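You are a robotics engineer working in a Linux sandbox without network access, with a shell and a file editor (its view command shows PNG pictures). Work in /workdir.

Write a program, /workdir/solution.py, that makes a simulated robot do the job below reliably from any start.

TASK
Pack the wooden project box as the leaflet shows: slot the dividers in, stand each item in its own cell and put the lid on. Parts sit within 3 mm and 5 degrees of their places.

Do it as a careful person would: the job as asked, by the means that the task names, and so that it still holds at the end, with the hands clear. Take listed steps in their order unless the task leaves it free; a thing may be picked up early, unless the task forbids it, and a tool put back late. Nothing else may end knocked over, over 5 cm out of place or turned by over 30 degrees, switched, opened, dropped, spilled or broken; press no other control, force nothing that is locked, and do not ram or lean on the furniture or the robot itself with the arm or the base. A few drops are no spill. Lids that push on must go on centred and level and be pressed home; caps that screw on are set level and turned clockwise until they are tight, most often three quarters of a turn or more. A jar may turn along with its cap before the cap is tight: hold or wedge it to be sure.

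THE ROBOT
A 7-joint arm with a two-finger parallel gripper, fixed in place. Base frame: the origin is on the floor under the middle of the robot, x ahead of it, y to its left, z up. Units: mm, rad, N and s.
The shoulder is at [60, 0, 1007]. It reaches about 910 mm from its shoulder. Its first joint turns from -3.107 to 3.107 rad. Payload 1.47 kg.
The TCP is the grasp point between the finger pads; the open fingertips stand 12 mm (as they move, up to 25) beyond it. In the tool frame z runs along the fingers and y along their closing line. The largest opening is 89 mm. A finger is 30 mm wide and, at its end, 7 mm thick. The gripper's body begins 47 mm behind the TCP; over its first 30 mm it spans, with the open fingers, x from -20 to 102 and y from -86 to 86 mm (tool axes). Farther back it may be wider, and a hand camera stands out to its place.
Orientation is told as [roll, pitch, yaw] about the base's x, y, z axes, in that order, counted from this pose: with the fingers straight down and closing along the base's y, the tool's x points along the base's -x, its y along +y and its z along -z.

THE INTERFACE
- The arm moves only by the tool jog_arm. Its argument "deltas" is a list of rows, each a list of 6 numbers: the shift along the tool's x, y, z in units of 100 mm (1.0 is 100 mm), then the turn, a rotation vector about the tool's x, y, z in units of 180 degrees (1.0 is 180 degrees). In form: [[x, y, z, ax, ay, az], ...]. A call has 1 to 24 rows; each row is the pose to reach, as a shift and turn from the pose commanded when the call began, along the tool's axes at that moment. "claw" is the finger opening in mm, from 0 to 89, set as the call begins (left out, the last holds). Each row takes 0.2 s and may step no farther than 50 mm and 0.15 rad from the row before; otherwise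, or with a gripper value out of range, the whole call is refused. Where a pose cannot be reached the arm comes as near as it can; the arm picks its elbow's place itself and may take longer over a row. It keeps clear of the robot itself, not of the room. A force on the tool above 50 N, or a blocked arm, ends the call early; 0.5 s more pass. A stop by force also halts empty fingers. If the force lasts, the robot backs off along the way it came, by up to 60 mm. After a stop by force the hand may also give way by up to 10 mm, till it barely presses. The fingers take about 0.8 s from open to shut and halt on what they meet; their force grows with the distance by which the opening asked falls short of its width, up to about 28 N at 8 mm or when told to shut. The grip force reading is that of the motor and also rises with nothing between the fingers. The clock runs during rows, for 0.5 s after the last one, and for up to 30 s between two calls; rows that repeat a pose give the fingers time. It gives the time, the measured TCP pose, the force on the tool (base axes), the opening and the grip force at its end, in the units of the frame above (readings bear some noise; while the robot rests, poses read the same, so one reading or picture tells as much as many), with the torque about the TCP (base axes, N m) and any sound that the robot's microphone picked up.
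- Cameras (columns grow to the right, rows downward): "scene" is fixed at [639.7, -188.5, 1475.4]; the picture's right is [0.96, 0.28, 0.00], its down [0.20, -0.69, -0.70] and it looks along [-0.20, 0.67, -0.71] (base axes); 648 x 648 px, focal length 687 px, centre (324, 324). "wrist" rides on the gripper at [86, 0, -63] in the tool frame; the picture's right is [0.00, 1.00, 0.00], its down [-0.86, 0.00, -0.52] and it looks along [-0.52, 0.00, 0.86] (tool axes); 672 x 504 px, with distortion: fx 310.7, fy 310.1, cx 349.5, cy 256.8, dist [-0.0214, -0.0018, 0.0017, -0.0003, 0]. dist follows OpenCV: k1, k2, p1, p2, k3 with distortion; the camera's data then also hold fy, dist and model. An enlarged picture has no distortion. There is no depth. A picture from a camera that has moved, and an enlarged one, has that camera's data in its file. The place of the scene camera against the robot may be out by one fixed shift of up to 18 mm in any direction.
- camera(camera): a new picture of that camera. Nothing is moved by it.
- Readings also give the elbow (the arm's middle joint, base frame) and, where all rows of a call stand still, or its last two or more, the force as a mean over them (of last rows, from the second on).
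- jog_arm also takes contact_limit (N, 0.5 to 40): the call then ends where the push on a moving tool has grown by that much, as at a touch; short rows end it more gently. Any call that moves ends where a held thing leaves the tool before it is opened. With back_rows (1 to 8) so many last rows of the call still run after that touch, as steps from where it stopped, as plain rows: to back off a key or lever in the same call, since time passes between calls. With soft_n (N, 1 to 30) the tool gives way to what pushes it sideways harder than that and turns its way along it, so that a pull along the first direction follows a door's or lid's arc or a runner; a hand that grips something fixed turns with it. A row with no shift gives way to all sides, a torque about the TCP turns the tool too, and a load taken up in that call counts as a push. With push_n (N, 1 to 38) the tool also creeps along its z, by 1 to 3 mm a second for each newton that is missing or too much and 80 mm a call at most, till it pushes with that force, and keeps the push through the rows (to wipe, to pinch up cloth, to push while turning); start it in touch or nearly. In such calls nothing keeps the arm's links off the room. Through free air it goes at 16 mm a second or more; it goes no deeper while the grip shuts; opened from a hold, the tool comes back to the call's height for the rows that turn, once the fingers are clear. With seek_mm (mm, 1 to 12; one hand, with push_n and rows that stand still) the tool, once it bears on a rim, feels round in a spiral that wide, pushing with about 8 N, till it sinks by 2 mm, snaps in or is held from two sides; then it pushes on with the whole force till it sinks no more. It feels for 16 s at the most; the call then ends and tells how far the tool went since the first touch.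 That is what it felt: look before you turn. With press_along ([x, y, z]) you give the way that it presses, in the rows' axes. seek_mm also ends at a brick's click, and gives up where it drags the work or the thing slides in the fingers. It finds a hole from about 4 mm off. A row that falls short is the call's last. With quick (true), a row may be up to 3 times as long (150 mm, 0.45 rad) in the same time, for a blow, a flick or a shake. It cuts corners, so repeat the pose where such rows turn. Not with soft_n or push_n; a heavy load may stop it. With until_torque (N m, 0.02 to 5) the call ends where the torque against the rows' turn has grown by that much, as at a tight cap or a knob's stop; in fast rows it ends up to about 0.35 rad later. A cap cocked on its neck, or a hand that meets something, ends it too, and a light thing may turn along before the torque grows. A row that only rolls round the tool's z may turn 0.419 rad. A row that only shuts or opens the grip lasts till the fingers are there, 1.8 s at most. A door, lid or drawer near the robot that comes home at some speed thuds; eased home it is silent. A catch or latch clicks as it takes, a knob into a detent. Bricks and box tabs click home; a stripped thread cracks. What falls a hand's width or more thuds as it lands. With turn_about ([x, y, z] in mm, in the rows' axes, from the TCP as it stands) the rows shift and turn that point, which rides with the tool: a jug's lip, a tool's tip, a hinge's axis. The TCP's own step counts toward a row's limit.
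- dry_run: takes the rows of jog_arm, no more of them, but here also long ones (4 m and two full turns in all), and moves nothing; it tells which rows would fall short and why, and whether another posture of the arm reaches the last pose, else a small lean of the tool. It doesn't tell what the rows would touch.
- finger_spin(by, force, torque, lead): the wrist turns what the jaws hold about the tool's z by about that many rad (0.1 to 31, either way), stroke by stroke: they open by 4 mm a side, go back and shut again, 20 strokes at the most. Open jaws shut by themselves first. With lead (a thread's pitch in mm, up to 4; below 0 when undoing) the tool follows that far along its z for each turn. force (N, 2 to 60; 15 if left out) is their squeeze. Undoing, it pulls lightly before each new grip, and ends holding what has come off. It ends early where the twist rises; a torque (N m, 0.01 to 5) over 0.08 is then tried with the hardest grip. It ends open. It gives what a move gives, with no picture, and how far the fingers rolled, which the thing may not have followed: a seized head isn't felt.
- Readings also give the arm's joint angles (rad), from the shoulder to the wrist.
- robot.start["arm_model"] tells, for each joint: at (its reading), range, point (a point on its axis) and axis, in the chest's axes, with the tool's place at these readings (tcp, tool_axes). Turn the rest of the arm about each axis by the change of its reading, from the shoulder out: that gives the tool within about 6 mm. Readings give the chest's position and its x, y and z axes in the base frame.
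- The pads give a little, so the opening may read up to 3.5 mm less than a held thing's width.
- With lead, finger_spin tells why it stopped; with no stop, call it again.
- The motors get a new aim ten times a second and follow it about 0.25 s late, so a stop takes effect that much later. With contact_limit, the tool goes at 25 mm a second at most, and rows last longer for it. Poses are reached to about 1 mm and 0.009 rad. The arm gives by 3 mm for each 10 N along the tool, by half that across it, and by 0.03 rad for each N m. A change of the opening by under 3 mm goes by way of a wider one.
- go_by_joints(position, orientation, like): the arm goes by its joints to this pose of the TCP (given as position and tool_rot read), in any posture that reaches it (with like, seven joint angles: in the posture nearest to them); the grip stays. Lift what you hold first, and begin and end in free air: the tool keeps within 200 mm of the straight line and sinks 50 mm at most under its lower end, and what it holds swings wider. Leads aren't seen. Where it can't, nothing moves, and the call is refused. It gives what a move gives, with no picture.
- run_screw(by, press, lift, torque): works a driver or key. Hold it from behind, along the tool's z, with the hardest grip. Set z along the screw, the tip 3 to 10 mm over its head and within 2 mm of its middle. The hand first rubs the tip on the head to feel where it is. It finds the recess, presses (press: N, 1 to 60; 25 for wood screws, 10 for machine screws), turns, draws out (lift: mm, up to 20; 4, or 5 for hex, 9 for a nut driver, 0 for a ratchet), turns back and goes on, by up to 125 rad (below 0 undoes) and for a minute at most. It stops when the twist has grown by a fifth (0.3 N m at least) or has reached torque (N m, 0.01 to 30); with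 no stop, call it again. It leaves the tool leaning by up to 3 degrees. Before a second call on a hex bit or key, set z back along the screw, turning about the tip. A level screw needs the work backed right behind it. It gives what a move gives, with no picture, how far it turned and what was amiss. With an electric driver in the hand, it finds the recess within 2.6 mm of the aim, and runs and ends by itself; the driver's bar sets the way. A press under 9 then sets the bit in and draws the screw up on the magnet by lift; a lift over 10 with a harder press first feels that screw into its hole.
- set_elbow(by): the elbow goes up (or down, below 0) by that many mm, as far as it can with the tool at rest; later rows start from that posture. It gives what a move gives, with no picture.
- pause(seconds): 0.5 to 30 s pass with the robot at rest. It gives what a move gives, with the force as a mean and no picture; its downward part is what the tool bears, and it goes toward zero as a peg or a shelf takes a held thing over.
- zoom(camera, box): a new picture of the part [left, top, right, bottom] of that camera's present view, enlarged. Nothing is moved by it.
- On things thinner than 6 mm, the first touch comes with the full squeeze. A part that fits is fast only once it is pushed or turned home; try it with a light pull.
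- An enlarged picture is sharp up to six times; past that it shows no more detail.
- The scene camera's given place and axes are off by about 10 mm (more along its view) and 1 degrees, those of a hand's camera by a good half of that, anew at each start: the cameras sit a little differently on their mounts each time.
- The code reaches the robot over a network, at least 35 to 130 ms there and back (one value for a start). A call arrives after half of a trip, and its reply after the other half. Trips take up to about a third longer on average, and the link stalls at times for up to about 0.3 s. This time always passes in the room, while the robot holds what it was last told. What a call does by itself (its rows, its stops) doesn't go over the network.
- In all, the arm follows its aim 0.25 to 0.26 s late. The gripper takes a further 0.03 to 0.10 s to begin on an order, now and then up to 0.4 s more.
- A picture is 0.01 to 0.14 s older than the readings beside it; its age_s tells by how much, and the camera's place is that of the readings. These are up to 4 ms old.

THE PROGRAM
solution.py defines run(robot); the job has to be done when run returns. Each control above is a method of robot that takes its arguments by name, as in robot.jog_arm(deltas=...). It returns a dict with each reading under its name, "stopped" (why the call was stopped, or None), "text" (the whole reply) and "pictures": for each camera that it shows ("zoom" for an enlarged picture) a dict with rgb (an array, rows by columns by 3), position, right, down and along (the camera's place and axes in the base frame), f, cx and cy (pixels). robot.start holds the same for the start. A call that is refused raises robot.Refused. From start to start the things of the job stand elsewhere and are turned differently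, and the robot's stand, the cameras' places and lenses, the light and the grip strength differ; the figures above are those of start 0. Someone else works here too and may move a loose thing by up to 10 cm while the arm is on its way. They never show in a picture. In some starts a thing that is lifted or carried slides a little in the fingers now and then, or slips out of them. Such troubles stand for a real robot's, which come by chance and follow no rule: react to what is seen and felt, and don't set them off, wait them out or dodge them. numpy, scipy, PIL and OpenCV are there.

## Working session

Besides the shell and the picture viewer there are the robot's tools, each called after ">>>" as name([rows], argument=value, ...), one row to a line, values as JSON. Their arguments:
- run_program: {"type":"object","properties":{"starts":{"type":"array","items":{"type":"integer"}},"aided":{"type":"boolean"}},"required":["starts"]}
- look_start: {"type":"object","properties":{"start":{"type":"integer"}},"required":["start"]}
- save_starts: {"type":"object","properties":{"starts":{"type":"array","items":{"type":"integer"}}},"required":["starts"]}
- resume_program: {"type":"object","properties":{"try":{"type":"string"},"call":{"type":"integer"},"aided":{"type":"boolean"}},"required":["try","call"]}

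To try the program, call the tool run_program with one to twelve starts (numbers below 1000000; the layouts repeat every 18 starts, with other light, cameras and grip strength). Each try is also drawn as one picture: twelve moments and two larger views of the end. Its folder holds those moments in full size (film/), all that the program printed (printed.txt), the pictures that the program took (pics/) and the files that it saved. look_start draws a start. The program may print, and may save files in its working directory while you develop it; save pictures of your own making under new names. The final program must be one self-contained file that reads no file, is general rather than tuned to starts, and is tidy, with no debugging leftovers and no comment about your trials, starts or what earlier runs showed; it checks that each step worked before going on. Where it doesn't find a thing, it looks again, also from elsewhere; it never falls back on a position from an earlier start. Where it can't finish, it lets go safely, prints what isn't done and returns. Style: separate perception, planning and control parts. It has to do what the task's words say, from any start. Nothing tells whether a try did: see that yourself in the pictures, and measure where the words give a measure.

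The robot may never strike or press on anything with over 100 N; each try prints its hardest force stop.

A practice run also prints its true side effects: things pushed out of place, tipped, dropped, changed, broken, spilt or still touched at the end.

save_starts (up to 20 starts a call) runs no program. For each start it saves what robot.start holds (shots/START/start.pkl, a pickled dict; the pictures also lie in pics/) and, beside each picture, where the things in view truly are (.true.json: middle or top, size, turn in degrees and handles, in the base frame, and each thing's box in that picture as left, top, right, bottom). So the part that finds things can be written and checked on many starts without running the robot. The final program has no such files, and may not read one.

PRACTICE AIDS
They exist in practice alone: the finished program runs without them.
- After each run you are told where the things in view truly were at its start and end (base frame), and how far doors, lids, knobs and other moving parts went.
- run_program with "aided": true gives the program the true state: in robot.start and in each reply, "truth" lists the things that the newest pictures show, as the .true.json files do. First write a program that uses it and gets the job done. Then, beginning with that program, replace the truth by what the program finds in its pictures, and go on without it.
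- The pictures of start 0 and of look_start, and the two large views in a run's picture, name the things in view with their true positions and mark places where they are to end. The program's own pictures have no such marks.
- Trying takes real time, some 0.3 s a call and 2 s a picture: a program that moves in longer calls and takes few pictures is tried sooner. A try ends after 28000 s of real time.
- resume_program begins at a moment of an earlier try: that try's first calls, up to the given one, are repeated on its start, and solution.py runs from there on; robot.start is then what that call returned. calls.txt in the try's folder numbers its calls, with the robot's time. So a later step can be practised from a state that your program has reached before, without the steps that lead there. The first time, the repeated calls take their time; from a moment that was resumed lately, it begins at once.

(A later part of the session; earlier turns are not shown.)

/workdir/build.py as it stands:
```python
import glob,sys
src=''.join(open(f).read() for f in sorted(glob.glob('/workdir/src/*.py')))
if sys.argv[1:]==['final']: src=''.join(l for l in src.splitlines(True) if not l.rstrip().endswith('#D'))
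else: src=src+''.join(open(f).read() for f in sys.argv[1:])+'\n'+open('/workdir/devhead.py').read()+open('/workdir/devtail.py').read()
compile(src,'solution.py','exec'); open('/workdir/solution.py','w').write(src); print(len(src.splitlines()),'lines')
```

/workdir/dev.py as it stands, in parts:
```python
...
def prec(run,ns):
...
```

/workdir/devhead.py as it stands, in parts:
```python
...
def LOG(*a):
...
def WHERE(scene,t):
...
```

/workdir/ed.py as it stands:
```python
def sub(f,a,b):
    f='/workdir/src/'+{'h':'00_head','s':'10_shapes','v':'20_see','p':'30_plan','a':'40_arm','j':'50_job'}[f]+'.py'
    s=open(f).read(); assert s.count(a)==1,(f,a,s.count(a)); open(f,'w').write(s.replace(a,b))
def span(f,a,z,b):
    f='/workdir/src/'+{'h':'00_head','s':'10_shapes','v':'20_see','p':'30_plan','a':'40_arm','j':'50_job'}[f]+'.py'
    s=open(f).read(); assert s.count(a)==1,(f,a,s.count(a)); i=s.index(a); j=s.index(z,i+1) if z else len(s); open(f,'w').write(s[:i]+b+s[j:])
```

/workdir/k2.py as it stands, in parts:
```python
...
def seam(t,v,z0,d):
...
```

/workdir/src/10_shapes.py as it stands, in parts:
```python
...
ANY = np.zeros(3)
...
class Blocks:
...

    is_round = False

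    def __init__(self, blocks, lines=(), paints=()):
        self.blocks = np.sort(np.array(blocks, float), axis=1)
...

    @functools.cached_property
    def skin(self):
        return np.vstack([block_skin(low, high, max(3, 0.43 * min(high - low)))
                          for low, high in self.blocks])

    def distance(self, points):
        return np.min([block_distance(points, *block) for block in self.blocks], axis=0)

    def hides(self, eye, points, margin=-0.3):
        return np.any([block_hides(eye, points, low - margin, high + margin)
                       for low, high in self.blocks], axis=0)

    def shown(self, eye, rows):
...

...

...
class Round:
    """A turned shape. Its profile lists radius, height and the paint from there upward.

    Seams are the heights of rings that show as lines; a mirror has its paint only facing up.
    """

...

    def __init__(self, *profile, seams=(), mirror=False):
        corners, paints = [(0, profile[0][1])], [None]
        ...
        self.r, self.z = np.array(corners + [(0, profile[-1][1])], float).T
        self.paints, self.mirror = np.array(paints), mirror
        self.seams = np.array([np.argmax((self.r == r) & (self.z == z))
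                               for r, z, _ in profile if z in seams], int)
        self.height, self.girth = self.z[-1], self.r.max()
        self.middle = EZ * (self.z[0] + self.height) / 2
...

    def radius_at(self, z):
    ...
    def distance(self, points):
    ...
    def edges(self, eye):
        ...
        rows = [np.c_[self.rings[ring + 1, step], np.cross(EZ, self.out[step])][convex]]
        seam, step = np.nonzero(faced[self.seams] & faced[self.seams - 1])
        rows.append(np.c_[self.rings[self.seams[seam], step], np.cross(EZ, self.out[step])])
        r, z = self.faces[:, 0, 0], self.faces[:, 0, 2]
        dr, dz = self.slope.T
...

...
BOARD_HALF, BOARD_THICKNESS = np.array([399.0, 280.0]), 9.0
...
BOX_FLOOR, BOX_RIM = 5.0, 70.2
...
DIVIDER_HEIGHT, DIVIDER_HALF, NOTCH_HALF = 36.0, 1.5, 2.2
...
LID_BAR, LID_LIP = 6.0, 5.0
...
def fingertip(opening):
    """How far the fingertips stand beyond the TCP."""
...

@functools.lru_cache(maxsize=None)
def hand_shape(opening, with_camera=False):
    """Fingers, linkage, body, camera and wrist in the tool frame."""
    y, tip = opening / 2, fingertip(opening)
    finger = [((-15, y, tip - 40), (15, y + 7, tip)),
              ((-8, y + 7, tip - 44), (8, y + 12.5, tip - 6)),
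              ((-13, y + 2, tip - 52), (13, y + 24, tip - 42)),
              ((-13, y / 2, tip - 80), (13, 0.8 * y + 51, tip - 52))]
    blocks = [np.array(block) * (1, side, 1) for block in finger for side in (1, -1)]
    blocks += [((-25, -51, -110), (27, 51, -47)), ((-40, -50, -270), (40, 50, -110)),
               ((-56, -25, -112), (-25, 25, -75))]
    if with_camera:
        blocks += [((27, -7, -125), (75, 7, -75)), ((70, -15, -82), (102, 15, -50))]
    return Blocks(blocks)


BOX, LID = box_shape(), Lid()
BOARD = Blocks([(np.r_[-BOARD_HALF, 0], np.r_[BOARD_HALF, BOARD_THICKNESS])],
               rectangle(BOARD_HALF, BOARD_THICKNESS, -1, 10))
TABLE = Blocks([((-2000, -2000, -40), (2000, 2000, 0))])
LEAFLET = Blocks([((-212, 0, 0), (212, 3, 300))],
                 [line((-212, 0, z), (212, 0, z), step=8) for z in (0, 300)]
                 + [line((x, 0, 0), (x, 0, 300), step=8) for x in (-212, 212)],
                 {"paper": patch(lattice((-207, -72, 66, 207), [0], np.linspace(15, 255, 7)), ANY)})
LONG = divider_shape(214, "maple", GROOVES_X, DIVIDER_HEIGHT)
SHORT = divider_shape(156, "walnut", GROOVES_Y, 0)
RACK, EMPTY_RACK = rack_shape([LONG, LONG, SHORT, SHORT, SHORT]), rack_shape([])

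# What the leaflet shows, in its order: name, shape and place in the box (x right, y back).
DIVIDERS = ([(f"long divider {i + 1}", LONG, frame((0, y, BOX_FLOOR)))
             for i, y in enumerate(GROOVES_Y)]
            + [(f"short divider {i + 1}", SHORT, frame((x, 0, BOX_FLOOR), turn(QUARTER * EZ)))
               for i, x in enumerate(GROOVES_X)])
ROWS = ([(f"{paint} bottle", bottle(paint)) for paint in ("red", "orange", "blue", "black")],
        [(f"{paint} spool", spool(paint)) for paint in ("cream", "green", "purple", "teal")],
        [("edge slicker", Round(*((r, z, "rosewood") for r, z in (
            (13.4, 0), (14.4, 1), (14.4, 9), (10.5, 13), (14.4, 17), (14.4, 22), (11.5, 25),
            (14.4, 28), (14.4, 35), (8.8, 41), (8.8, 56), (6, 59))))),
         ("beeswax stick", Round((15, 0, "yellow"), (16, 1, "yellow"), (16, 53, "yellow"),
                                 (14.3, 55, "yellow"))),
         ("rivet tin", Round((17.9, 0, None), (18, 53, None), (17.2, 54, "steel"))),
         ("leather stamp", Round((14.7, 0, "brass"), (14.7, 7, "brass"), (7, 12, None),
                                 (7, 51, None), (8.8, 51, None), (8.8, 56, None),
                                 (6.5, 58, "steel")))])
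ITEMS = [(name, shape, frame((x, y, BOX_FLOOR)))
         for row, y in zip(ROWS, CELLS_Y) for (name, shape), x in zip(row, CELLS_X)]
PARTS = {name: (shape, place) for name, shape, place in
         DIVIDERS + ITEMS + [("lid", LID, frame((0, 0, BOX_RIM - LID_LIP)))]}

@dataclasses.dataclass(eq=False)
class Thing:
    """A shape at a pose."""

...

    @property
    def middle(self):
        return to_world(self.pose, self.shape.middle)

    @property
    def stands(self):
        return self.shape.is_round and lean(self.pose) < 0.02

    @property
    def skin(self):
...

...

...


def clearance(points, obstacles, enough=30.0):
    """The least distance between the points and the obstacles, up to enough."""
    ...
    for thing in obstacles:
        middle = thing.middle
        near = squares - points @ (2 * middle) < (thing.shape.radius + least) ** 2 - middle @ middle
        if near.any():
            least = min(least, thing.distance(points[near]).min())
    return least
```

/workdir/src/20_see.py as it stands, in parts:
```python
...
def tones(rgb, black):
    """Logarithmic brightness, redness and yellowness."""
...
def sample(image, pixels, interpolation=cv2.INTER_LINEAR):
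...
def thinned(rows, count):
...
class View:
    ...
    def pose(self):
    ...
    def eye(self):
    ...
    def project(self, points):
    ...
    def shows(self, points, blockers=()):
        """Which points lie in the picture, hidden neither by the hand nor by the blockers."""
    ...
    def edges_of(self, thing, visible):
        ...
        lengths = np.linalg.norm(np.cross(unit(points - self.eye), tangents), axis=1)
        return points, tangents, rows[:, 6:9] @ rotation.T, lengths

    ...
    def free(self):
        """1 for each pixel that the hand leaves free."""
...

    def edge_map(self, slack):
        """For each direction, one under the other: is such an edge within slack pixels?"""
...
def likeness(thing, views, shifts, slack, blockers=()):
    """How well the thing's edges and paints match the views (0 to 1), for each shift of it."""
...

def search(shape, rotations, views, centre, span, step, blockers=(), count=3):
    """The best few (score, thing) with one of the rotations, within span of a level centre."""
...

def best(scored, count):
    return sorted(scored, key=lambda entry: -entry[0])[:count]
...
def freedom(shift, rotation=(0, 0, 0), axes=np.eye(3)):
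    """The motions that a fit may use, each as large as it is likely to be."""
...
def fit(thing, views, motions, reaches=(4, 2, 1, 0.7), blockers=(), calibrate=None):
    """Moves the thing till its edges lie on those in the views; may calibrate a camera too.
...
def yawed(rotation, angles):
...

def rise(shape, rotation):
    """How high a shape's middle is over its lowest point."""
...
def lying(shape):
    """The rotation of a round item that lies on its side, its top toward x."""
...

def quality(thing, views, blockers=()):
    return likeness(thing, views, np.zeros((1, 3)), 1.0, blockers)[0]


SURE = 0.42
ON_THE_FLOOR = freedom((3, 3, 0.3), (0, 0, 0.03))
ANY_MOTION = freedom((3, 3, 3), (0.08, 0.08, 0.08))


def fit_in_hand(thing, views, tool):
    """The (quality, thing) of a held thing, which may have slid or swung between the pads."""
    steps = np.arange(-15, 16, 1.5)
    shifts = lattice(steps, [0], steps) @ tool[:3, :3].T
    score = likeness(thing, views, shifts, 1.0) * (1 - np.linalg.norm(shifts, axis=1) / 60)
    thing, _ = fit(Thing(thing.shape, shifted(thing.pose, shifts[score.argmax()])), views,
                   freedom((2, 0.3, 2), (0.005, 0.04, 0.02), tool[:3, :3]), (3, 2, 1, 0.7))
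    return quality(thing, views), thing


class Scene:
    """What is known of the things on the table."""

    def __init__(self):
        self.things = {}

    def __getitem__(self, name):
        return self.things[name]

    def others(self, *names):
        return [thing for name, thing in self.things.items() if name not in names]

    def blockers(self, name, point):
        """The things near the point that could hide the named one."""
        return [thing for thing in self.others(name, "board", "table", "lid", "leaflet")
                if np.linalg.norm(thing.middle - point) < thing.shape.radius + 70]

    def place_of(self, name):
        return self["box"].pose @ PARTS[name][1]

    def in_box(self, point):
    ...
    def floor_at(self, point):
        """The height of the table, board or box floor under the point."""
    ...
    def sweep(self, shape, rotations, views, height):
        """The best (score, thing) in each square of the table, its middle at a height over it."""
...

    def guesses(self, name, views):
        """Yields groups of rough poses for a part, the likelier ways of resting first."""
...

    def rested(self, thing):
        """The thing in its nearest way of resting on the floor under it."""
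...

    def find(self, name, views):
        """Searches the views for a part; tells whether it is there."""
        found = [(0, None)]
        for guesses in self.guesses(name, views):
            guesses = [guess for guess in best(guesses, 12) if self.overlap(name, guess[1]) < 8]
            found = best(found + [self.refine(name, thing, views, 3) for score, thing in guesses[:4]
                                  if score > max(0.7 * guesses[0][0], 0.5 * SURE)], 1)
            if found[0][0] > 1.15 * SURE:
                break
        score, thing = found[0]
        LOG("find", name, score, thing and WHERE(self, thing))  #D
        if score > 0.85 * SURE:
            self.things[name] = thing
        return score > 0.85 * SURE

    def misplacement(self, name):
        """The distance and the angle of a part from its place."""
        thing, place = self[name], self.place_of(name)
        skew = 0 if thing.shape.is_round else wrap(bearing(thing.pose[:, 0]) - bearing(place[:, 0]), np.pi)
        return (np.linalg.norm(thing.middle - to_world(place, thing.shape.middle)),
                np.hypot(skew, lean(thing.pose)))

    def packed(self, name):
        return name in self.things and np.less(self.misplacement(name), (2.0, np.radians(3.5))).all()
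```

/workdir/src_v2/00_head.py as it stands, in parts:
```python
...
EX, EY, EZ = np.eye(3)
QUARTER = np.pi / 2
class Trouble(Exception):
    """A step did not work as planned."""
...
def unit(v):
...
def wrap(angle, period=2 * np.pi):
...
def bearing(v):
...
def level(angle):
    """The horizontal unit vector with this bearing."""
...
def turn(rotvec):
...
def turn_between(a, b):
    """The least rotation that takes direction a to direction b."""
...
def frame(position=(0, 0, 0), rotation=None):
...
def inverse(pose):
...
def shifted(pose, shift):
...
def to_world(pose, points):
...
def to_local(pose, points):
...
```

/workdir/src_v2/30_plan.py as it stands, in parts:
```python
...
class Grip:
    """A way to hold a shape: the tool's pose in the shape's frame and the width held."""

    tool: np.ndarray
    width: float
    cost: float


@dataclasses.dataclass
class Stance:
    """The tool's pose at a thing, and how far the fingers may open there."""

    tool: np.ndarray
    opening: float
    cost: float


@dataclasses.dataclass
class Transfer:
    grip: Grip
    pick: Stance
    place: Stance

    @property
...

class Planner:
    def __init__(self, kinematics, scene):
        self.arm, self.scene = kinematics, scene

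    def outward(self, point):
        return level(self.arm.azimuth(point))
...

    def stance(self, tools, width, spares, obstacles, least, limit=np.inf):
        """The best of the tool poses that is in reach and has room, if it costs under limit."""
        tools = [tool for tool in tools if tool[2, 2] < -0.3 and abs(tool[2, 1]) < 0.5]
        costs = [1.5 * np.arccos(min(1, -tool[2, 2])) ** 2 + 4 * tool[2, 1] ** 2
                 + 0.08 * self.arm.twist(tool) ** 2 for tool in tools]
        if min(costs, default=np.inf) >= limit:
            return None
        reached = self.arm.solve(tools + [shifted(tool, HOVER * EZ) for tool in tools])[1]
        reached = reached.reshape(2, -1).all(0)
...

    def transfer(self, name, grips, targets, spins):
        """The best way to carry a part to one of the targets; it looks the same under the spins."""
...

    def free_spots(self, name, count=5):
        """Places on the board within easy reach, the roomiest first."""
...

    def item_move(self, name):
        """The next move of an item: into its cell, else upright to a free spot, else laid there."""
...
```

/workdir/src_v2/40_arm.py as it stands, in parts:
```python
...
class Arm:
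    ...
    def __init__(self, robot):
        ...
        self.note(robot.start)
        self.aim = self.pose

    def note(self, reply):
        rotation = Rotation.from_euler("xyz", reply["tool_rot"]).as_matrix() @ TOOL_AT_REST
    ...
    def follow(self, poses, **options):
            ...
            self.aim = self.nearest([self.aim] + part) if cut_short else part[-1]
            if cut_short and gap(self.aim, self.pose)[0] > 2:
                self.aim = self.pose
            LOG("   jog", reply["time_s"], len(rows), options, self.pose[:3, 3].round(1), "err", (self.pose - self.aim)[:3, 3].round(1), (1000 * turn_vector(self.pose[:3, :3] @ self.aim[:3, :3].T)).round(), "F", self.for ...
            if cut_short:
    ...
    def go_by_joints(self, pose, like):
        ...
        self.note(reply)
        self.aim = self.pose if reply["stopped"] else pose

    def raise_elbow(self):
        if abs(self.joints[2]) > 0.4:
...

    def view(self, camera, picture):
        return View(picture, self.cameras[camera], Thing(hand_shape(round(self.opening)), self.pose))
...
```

```bash
cd /workdir && cat > k.py <<'E'
from ed import *
# ---- shapes
sub('s','''    Seams are the heights of rings that show as lines; a mirror has its paint only facing up.
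''','''    A mirror shows its paint only where it faces up. A seam is the height of a fine line that
    tells the top from the foot.
''')
sub('s','seams=(), mirror=False','seam=None, mirror=False')
span('s','        self.paints, self.mirror = np.array(paints), mirror','        self.height, self.girth','        self.paints, self.seam, self.mirror = np.array(paints), seam, mirror\n')
span('s','        seam, step = np.nonzero','        r, z = self.faces[:, 0, 0]','')
sub('s','''    is_round = False

    def __init__(self, blocks''','''    is_round, seam = False, None

    def __init__(self, blocks''')
span('s','''         ("beeswax stick"''','''         ("leather stamp"''','''         ("beeswax stick", Round((15, 0, "yellow"), (16, 1, "yellow"), (16, 53, "yellow"),
                                 (14, 55, "yellow"), seam=52.5)),
         ("rivet tin", Round((17, 0, "steel"), (17.9, 1, "steel"), (17.9, 53, "steel"),
                             (17.2, 54, "steel"), seam=42, mirror=True)),
''')
sub('s','''    @property
    def skin(self):
        return to_world(self.pose, self.shape.skin)
''','''    @property
    def skin(self):
        return to_world(self.pose, self.shape.skin)

    @property
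    def flipped(self):
        """The thing with its top and foot exchanged."""
        return Thing(self.shape, self.pose @ frame(2 * self.shape.middle, turn(np.pi * EX)))
''')
sub('s','''def clearance(points''','''def centred(shape, middle, rotation):
    return Thing(shape, frame(middle - rotation @ shape.middle, rotation))


def clearance(points''')
sub('s','''RACK, EMPTY_RACK =''','''SLATS = (LONG, SHORT)
RACK, EMPTY_RACK =''')
# ---- see
sub('v','''    def edge_map(self, slack):''','''    @functools.cached_property
    def segments(self):
        """The rays to the two ends of each of the picture's longest straight edges."""
        grey = np.uint8(np.clip((self.tones[..., 0] - 4.3) * 190, 0, 255))
        ends = cv2.createLineSegmentDetector(cv2.LSD_REFINE_STD, quant=0.8).detect(grey)[0]
        ends = np.zeros((0, 2, 2)) if ends is None else ends.reshape(-1, 2, 2)
        ends = ends[self.free[tuple(np.int32(ends.mean(1).clip(0, self.size - 1)).T[::-1])] > 0]
        ends = ends[np.argsort(-np.linalg.norm(ends[:, 1] - ends[:, 0], axis=1))[:90]]
        rays = np.concatenate([(ends - self.centre) / self.f, np.ones((len(ends), 2, 1))], -1)
        return rays @ self.pose[:3, :3].T

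    def edge_map(self, slack):''')
span('v','def search(shape','def best(','''def search(shape, rotations, views, centre, span, step, blockers=(), count=3, heights=(0,)):
    """The best few (score, thing) with one of the rotations, within span of the centre."""
    offsets = np.arange(-span, span + step / 2, step)
    shifts = lattice(offsets, offsets, heights)
    return best([best_shift(centred(shape, centre, rotation), views, shifts, step, blockers)
                 for rotation in rotations], count)


def best_shift(thing, views, shifts, step, blockers=()):
    """The (score, thing) of the best of the shifts; among like ones that is the least."""
    lengths = np.linalg.norm(shifts, axis=1)
    scores = likeness(thing, views, shifts, 0.5 * step, blockers)
    i = (scores * (1 - 0.03 * lengths / (lengths.max() + 1))).argmax()
    return scores[i], Thing(thing.shape, shifted(thing.pose, shifts[i]))


def climb(thing, views, blockers):
    """The (score, thing) after shifting and turning it every way while the match improves."""
    shape = thing.shape
    levers = [np.linalg.norm(np.cross(shape.skin - shape.middle, axis), axis=1).max()
              for axis in np.eye(3)]
    turns = np.diag(np.reciprocal(levers))[:2 if shape.is_round else 3]
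    for step in (3, 3, 2.5, 2, 1.5):
        rotations = [thing.pose[:3, :3] @ turn(1.3 * step * t) for t in (ANY, *turns, *-turns)]
        score, thing = search(shape, rotations, views, thing.middle, 2 * step, step, blockers,
                              heights=step * np.arange(-2, 3))[0]
    return score, thing


def straight_edges(views, low, high):
    """Middle and direction of straight edges that two views show between these heights."""
    found = []
    for a, b in itertools.combinations(views, 2):
        ends = []
        for near, far in ((a, b), (b, a)):
            planes = np.cross(far.segments[:, 0], far.segments[:, 1])
            depths = (planes @ (far.eye - near.eye)) / (near.segments @ planes.T + 1e-9)
            ends.append(near.eye + near.segments[:, None] * depths.transpose(0, 2, 1)[..., None])
        first, second = ends[0].reshape(-1, 2, 3), ends[1].transpose(1, 0, 2, 3).reshape(-1, 2, 3)
        directions = unit(first[:, 1] - first[:, 0])
        (a0, a1), (b0, b1) = ((pair * directions[:, None]).sum(-1).T for pair in (first, second))
        shared, whole = np.minimum(a1, b1) - np.maximum(a0, b0), np.maximum(a1, b1) - np.minimum(a0, b0)
        heights = np.c_[first[..., 2], second[..., 2]]
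        good = (shared > 25) & (whole < 240) & ((heights > low) & (heights < high)).all(1)
        found += zip((shared ** 3 / whole ** 2.5)[good], first[good].mean(1), directions[good])
    return [entry[1:] for entry in best(found, len(found))]


def hinged(shape, hinges, edge, views):
    """The best (score, thing) that has one of the hinges, a frame along its x, on the edge."""
    middle, direction = edge
    shifts = np.outer(np.arange(-90, 91, 3), direction)
    poses = [frame(middle, turn(roll * direction) @ turn_between(EX, direction)) @ inverse(hinge)
             for roll in np.radians(range(0, 360, 12)) for hinge in hinges]
    return best([best_shift(Thing(shape, pose), views, shifts, 4) for pose in poses], 1)[0]


''')
span('v','def quality(thing','def fit_in_hand','''def quality(thing, views, blockers=()):
    return likeness(thing, views, np.zeros((1, 3)), 1.0, blockers)[0]


def seam_contrast(thing, view):
    """How strongly a fine line shows where the thing has its seam."""
    angles = bearing(to_local(thing.pose, view.eye)) + np.linspace(-1, 1, 60)
    z = thing.shape.seam + np.linspace(-1.6, 1.6, 33)[:, None]
    r = thing.shape.radius_at(z)
    points = np.stack([r * np.cos(angles), r * np.sin(angles), z + 0 * angles], -1)
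    band = cv2.blur(sample(view.tones, view.project(to_world(thing.pose, points)))[..., 0], (5, 1))
    below, above = band[6:-6] - band[:-12], band[6:-6] - band[12:]
    return np.median((np.minimum(abs(below), abs(above)) * (below * above > 0)).max(0))


def right_way_round(thing, views, blockers):
    """The thing or its flipped twin. What stands is taken to stand on its foot, if both look alike."""
    twins = (thing, thing.flipped)
    if thing.shape is LID or (abs(thing.pose[2, 2]) > 0.9 and (thing.shape.seam or thing.shape in SLATS)):
        return max(twins, key=lambda twin: twin.pose[2, 2])
    if thing.shape.seam:
        return max(twins, key=lambda twin: sum(seam_contrast(twin, view) for view in views))
    return max(twins, key=lambda twin: quality(twin, views, blockers) + 0.05 * twin.pose[2, 2])


def tipped_every_way(count=90):
    """Rotations that spread a round shape's axis over all directions."""
    steps = np.arange(count)
    return [turn(np.arccos(1 - (2 * i + 1) / count) * level(2.4 * i)) for i in steps]


SURE = 0.42
ON_THE_FLOOR = freedom((3, 3, 0.3), (0, 0, 0.03))
ON_THE_LEVEL = freedom((3, 3, 0), (0, 0, 0.03))
ANY_MOTION = freedom((3, 3, 3), (0.08, 0.08, 0.08))


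''')
span('v','    def guesses(self','    def rested','''    def explains(self, edge):
        """Whether a straight edge runs along something known."""
        points = edge[0] + np.outer((-15, 0, 15), edge[1])
        board = to_local(self["board"].pose, points)[:, :2]
        return (abs(abs(board) - BOARD_HALF) < 4).all(0).any() or any(
            (abs(thing.distance(points)) < 2).all() for thing in self.others("board", "table"))

    def guesses(self, name, views):
        """Yields groups of rough poses for a part, the likelier ways of resting first."""
        shape, floor = PARTS[name][0], self["box"].pose[2, 3]
        if shape is LID:
            for raised in ([0], range(6, 80, 6)):
                knobs = [found for height in raised for found in
                         self.sweep(LID.knob, [np.eye(3)], views, height + LID.knob.middle[2])]
                yield [find_lid(knob, views, len(raised) > 1) for _, knob in best(knobs, 6)]
        elif shape.is_round:
            yield self.sweep(shape, [np.eye(3)], views, shape.middle[2])
            yield self.sweep(shape, yawed(lying(shape), np.arange(16) * np.pi / 8), views,
                             rise(shape, lying(shape)))
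            for under in self.things.keys() & {"box", "rack", "lid"}:
                centre = np.r_[self[under].middle[:2], floor + 50]
                seeing = [view for view in views if view.shows(centre[None])[0]][:3]
                yield search(shape, tipped_every_way(), seeing, centre, 100, 4, count=30,
                             heights=np.arange(-30, 37, 6)) if len(seeing) > 1 else []
        else:
            edges = (edge for edge in straight_edges(views, floor - 15, floor + 130)
                     if not self.explains(edge))
            yield [hinged(shape, [frame()], edge, views) for edge in itertools.islice(edges, 80)]

''')
span('v','        middle = thing.middle\n        floor = self.place_of("lid")','    def find(self','''        middle = thing.middle
        middle[2] = self.floor_at(middle) + rise(shape, rotation)
        if shape is LID and self.in_box(middle):
            middle[2] += BOX_RIM - LID_LIP - BOX_FLOOR
        return centred(shape, middle, rotation)

    def overlap(self, name, thing):
        """How deep the thing would reach into the others; very deep if it merges with its like."""
        core = 0.95 * thinned(thing.skin, 200) + 0.05 * thing.middle
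        if any((twin.distance(core) < 3).mean() > 0.4 for twin in self.others(name)
               if twin.shape in SLATS and thing.shape in SLATS):
            return np.inf
        return -clearance(core, self.others(name, "leaflet", "rack"), 0)

    def refine(self, name, thing, views, span):
        """The (quality, thing) after fitting it to the views, within span of its pose."""
        blockers = self.blockers(name, thing.middle)
        angles = np.array([0, 4, -4, 8, -8]) / thing.shape.radius
        _, thing = search(thing.shape, yawed(thing.pose[:3, :3], (0,) if thing.stands else angles),
                          views, thing.middle, span, 1.5, blockers)[0]
        loose, _ = fit(thing, views, ANY_MOTION, (2.5, 2, 2, 1.2, 0.8), blockers)
        resting, _ = fit(self.rested(thing), views, ON_THE_FLOOR, (2.5, 2, 1.2, 0.8), blockers)
        loose, resting = (right_way_round(fitted, views, blockers) for fitted in (loose, resting))
        tries = [(quality(resting, views, blockers), self.rested(resting)),
                 (0.85 * quality(loose, views, blockers), loose)]
        LOG("   refine", name, [(round(float(q), 2), WHERE(self, t)) for q, t in tries])  #D
        return best([(score * (self.overlap(name, fitted) < 3.5), fitted)
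                     for score, fitted in tries], 1)[0]

''')
span('v','    def find(self',None,'''    def find(self, name, views):
        """Searches the views for a part; tells whether it is there."""
        found = [(0, None)]
        for guesses in self.guesses(name, views):
            guesses = [guess for guess in best(guesses, 30) if self.overlap(name, guess[1]) < 8]
            for score, thing in guesses[:5]:
                if score > max(0.7 * guesses[0][0], 0.4 * SURE):
                    if not thing.stands:
                        _, thing = climb(thing, views, self.blockers(name, thing.middle))
                    found = best(found + [self.refine(name, thing, views, 3)], 1)
            if found[0][0] > 1.15 * SURE:
                break
        score, thing = found[0]
        LOG("find", name, score, thing and WHERE(self, thing))  #D
        if score > 0.8 * SURE:
            self.things[name] = thing
        return score > 0.8 * SURE

    def take_stock(self, views):
        """Finds anew each loose part that the views do not show where it was."""
        gone = {name: thing for name, thing in self.things.items()
                if name in PARTS and not self.in_box(thing.middle)
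                and any(view.shows(thinned(thing.skin, 20)).all() for view in views)
                and quality(thing, views, self.blockers(name, thing.middle)) < 0.7 * SURE}
        LOG("gone", list(gone))  #D
        for name in gone:
            del self.things[name]
        for name, thing in gone.items():
            if not self.find(name, views):
                self.things[name] = thing

    def move_box(self, box):
        """Notes the box's new pose; what is in it has gone along."""
        motion = box.pose @ inverse(self["box"].pose)
        self.things.update({name: Thing(thing.shape, motion @ thing.pose)
                            for name, thing in self.things.items()
                            if name in PARTS and self.in_box(thing.middle)}, box=box)

    def misplacement(self, name):
        """The distance and the angle of a part from its place.

        The walls fix a divider lengthwise, and hide its ends.
        """
        thing, place = self[name], self.place_of(name)
        offset = to_local(place, thing.middle) - thing.shape.middle
        skew = wrap(bearing(thing.pose[:, 0]) - bearing(place[:, 0]), np.pi)
        return (np.linalg.norm(offset * (0.05 if thing.shape in SLATS else 1, 1, 1)),
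                np.hypot(0 if thing.shape.is_round else skew, lean(thing.pose)))

    def packed(self, name):
        return name in self.things and np.less(self.misplacement(name), CLOSE_ENOUGH).all()
''')
sub('v','''SURE = 0.42
''','''SURE = 0.42
CLOSE_ENOUGH = 2.0, np.radians(3.5)
''')
sub('v','''def rise(shape, rotation):''','''def find_lid(knob, views, tilted):
    """The best (score, thing) for the lid under a knob."""
    tilts = [turn(angle * level(side)) for angle in (0.1, 0.2, 0.3, 0.4)
             for side in np.arange(0, 2 * np.pi, 0.11 / angle) if tilted]
    rotations = [tilt @ spun for tilt in [np.eye(3)] + tilts
                 for spun in yawed(np.eye(3), np.arange(0, np.pi, 0.07))]
    shifts = lattice((-4, 0, 4), (-4, 0, 4), [0])
    return best([best_shift(Thing(LID, centred(LID.knob, knob.middle, rotation).pose), views,
                            shifts, 6) for rotation in rotations], 1)[0]


def rise(shape, rotation):''')
E
python3 k.py && python3 build.py
```

```text
1872 lines
```

```bash
cd /workdir && cat > k.py <<'E'
from ed import *
span('v','def hinged(','def best(','''def divider_along(shape, edge, views):
    """The best (score, thing) for a divider that has its top on a straight edge."""
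    middle, direction = edge
    shifts = np.outer(np.arange(-90, 91, 3), direction)
    poses = [frame(middle, turn(roll * direction) @ turn_between(EX, direction))
             @ frame(-DIVIDER_HEIGHT * EZ) for roll in np.radians(range(0, 360, 12))]
    return best([best_shift(Thing(shape, pose), views, shifts, 4) for pose in poses], 1)[0]


''')
sub('v','hinged(shape, [frame()], edge, views)','divider_along(shape, edge, views)')
sub('v','''        return points, tangents, rows[:, 6:9] @ rotation.T, lengths''','''        return points, tangents, rows[:, 6:9] @ rotation.T * (rotation[2, 2] > 0.8), lengths''')
# ---- plan
span('p','''    """A way to hold a shape''','@dataclasses.dataclass\nclass Stance','''    """A way to hold a shape: the tool's pose in the shape's frame and the width held.

    With scoop, the tool begins at that pose instead and tips the thing up into the grip.
    """

    tool: np.ndarray
    width: float
    cost: float
    scoop: np.ndarray = None

    @property
    def approach(self):
        return self.tool if self.scoop is None else self.scoop


''')
span('p','@functools.lru_cache(maxsize=None)\ndef round_grips','class Planner','''@functools.lru_cache(maxsize=None)
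def round_grips(shape):
    """Grips across a round shape, pitched about the closing line, the best first.

    The fingertips keep off shoulders, by which they would drag the thing as they open.
    """
    grips, heights = [], np.arange(shape.z[0] + 0.5, shape.height)
    for pitch, sink, depth in itertools.product(np.radians(range(-180, 180, 10)),
                                                (4, 8, 12, 18, 27, 36, 45), (9, 4)):
        rotation = turn(pitch * EY) @ fingers_down(0)
        tool = frame((shape.height - sink) * EZ - (25 - depth) * rotation[:, 2], rotation)
        x, _, z = to_local(tool, np.outer(heights, EZ)).T
        touched, near = (shape.radius_at(heights[(abs(x) < 15) & (z > -15) & (z < tips)])
                         for tips in (24.5, 28))
        contact = (touched > near.max(initial=0) - 0.4).sum()
        if contact >= 4 and (depth == 9 or abs(np.sin(pitch)) > 0.6):
            cost = 0.5 * abs(pitch) + 0.06 * max(0, 18 - contact) + 0.12 * (9 - depth) + sink / 500
            grips.append(Grip(tool, 2 * touched.max(), cost))
    return sorted(grips, key=lambda grip: grip.cost)


def edge_grips():
    """Grips on a divider's top edge: direct ones, then ones that scoop up a flat divider."""
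    tool = frame((DIVIDER_HEIGHT - 21 + fingertip(3)) * EZ, fingers_down(0))
    grips = [Grip(shifted(tool, (x, 0, up)), 2 * DIVIDER_HALF, abs(x) / 40 + up / 10)
             for x in (0, 20, -20, 40, -40, 60, -60) for up in (0, 9)]
    for roll in (-np.pi / 4, np.pi / 4):
        top = frame(DIVIDER_HEIGHT * EZ)
        scoop = top @ frame(rotation=turn(roll * EX)) @ inverse(top) @ shifted(tool, 3 * EZ)
        grips.append(Grip(shifted(tool, 4 * EZ), 2 * DIVIDER_HALF, 3, scoop))
    return grips


def flat_grips():
    """Grips across a divider's height, from either face, the fingertips about level with the other."""
    return [Grip(frame((x, side * (fingertip(DIVIDER_HEIGHT) - depth), DIVIDER_HEIGHT / 2),
                       turn(-side * QUARTER * EX) @ fingers_down(0)),
                 DIVIDER_HEIGHT, abs(x) / 40 + (4 - depth) / 10)
            for x in (0, 20, -20, 40, -40, 60, -60) for depth in (4, 0.8) for side in (1, -1)]


def knob_grips():
    return [Grip(frame(rotation=turn(spin * EZ)) @ grip.tool, grip.width, grip.cost)
            for grip in round_grips(LID.knob) if grip.tool[2, 2] < -0.6
            and to_world(grip.tool, hand_shape(23).skin)[:, 2].min() > LID.plate[1][2] + 1
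            for spin in np.radians(range(0, 180, 15))]


def spins_of(shape):
    """The turns about its own up under which a shape stays the same."""
    return [frame(rotation=turn(angle * EZ))
            for angle in np.radians(range(0, 360, 10 if shape.is_round else 180))]


''')
sub('p','''        self.arm, self.scene = kinematics, scene
''','''        self.arm, self.scene = kinematics, scene
        self.failed_tools = []
''')
span('p','    def stance(self','        if min(costs','''    def stance(self, tools, width, spares, obstacles, least, limit=np.inf):
        """The best of the tool poses that is in reach and has room, if it costs under limit."""
        tools = [tool for tool in tools if tool[2, 2] < -0.3 and abs(tool[2, 1]) < 0.78]
        costs = [1.5 * np.arccos(min(1, -tool[2, 2])) ** 2 + 4 * tool[2, 1] ** 2
                 + 0.08 * self.arm.twist(tool) ** 2
                 + sum(abs((tool - failed) * (20, 20, 20, 1)).max() < 7 for failed in self.failed_tools)
                 for tool in tools]
''')
span('p','    def transfer(self','    def free_spots','''    def pick_stance(self, name, grip, limit=np.inf):
        thing, obstacles = self.scene[name], self.scene.others(name)
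        tools = [thing.pose @ spin @ grip.approach for spin in spins_of(thing.shape)]
        if grip.scoop is not None:
            return self.stance(tools if abs(thing.pose[2, 2]) < 0.4 else [], grip.width, (27,),
                               obstacles, 1, limit)
        if self.scene.in_box(thing.middle) or grip.width == DIVIDER_HEIGHT:
            return self.stance(tools, grip.width, (12, 7, 4), obstacles, -0.5, limit)
        return self.stance(tools, grip.width, (18, 11, 6), obstacles, 1, limit)

    def place_stance(self, name, grip, target, limit=np.inf):
        tools = [target @ spin @ grip.tool for spin in spins_of(PARTS[name][0])]
        return self.stance(tools, grip.width, (10, 6, 3), self.scene.others(name),
                           -0.5 if self.scene.in_box(target[:3, 3]) else 2.5, limit)

    def transfer(self, name, grips, targets, good_enough=0):
        """The best way to carry a part to one of the targets."""
        chosen, limit = None, np.inf
        for grip in grips if targets else ():
            pick = self.pick_stance(name, grip, limit - grip.cost)
            for target in targets if pick else ():
                place = self.place_stance(name, grip, target, limit - grip.cost - pick.cost)
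                if place:
                    chosen = Transfer(name, grip, pick, place)
                    limit = chosen.cost
            if limit < max(good_enough, grip.cost):
                break
        return chosen

    def leads_on(self, name, pose, grips, targets):
        """Whether a part, once it is at this pose, could be carried on to one of the targets."""
        scene = Scene()
        scene.things = {**self.scene.things, name: Thing(PARTS[name][0], pose)}
        return Planner(self.arm, scene).transfer(name, grips, targets, np.inf) is not None

''')
sub('p','''class Transfer:
''','''class Transfer:
    """How a part gets from where it is to another place."""

    name: str
''')
span('p','    def item_move(self',None,'''    def item_moves(self, name):
        """Into its cell, else upright to a free spot, else laid there so that it can be stood up."""
        shape = PARTS[name][0]
        grips, spots = round_grips(shape), self.free_spots(name)
        standing = [frame(spot) for spot in spots]
        yield self.transfer(name, [grip for grip in grips if grip.tool[2, 2] < -0.97],
                            [self.scene.place_of(name)])
        yield self.transfer(name, grips, standing)
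        laid = [centred(shape, spot + rise(shape, rotation) * EZ, rotation).pose for spot in spots[:3]
                for rotation in yawed(lying(shape), self.arm.azimuth(spot) + np.arange(2, 7) * np.pi / 4)]
        slanted = [grip for grip in grips if -0.8 < grip.tool[2, 2] < -0.3]
        yield self.transfer(name, grips, [pose for pose in laid
                                          if self.leads_on(name, pose, slanted, standing)])

    def divider_moves(self, name):
        """Into its grooves, else flat across the box's rim, from where it can be scooped up."""
        shape, box, place = PARTS[name][0], self.scene["box"].pose, self.scene.place_of(name)
        yield self.transfer(name, edge_grips(), [place])
        laid = [box @ centred(shape, np.array([-side * 14, 0, BOX_RIM + DIVIDER_HALF]),
                              turn(side * QUARTER * EY) @ turn(QUARTER * EZ)).pose for side in (1, -1)]
        yield self.transfer(name, flat_grips(), [pose for pose in laid
                                                 if self.leads_on(name, pose, edge_grips(), [place])])

    def clearing_moves(self, name):
        """Takes the items next to a part out of the hand's way."""
        thing = self.scene[name]
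        distances = {other: thing.distance(self.scene[other].skin).min()
                     for other, _, _ in ITEMS if other != name and other in self.scene.things}
        for other in sorted(distances, key=distances.get):
            if distances[other] < 45:
                yield self.transfer(other, round_grips(PARTS[other][0]),
                                    [frame(spot) for spot in self.free_spots(other)
                                     if thing.distance(spot) > 90])

    def next_move(self, name):
        shape = PARTS[name][0]
        if shape is LID:
            moves = [self.transfer(name, knob_grips(), [self.scene.place_of(name)])]
        else:
            moves = self.item_moves(name) if shape.is_round else self.divider_moves(name)
        for move in filter(None, itertools.chain(moves, self.clearing_moves(name))):
            return move
        raise Trouble("the hand cannot get at it")

    def way_back(self, move, home):
        """Where to leave a held part that did not go in: on a free spot, or at its home."""
        spots = [frame(spot) for spot in self.free_spots(move.name)
                 if PARTS[move.name][0].is_round and gap(frame(spot), move.target)[0] > 40]
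        for target in spots + [home]:
            place = self.place_stance(move.name, move.grip, target)
            if place:
                return dataclasses.replace(move, place=place)
        return dataclasses.replace(move, place=move.pick)

''')
# ---- arm
span('a','    def raise_elbow','    def view(','')
sub('a','''        self.aim = self.pose if reply["stopped"] else pose
''','''        self.aim, self.lost_track = (self.pose, True) if reply["stopped"] else (pose, False)
''')
sub('a','''        self.aim = self.pose

    def note''','''        self.aim, self.lost_track = self.pose, True

    def note''')
sub('a','''            if cut_short and gap(self.aim, self.pose)[0] > 2:
                self.aim = self.pose
''','''            if cut_short and (gap(self.aim, self.pose)[0] > 3 or "row's line" not in reply["text"]):
                self.aim, self.lost_track = self.pose, True
''')
sub('a','''reply.get("sound", ""))''','''reply.get("heard", ""))''')
E
python3 k.py; python3 - <<'E'
from dev import *
R=prec('008_start20',[60])
print([r[2]['text'][:160] for r in R if r[2].get('stopped')][:1])
print([r[2]['text'][-260:] for r in R if r[2].get('stopped')][:1])
E
```

```text
[]
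[]
```

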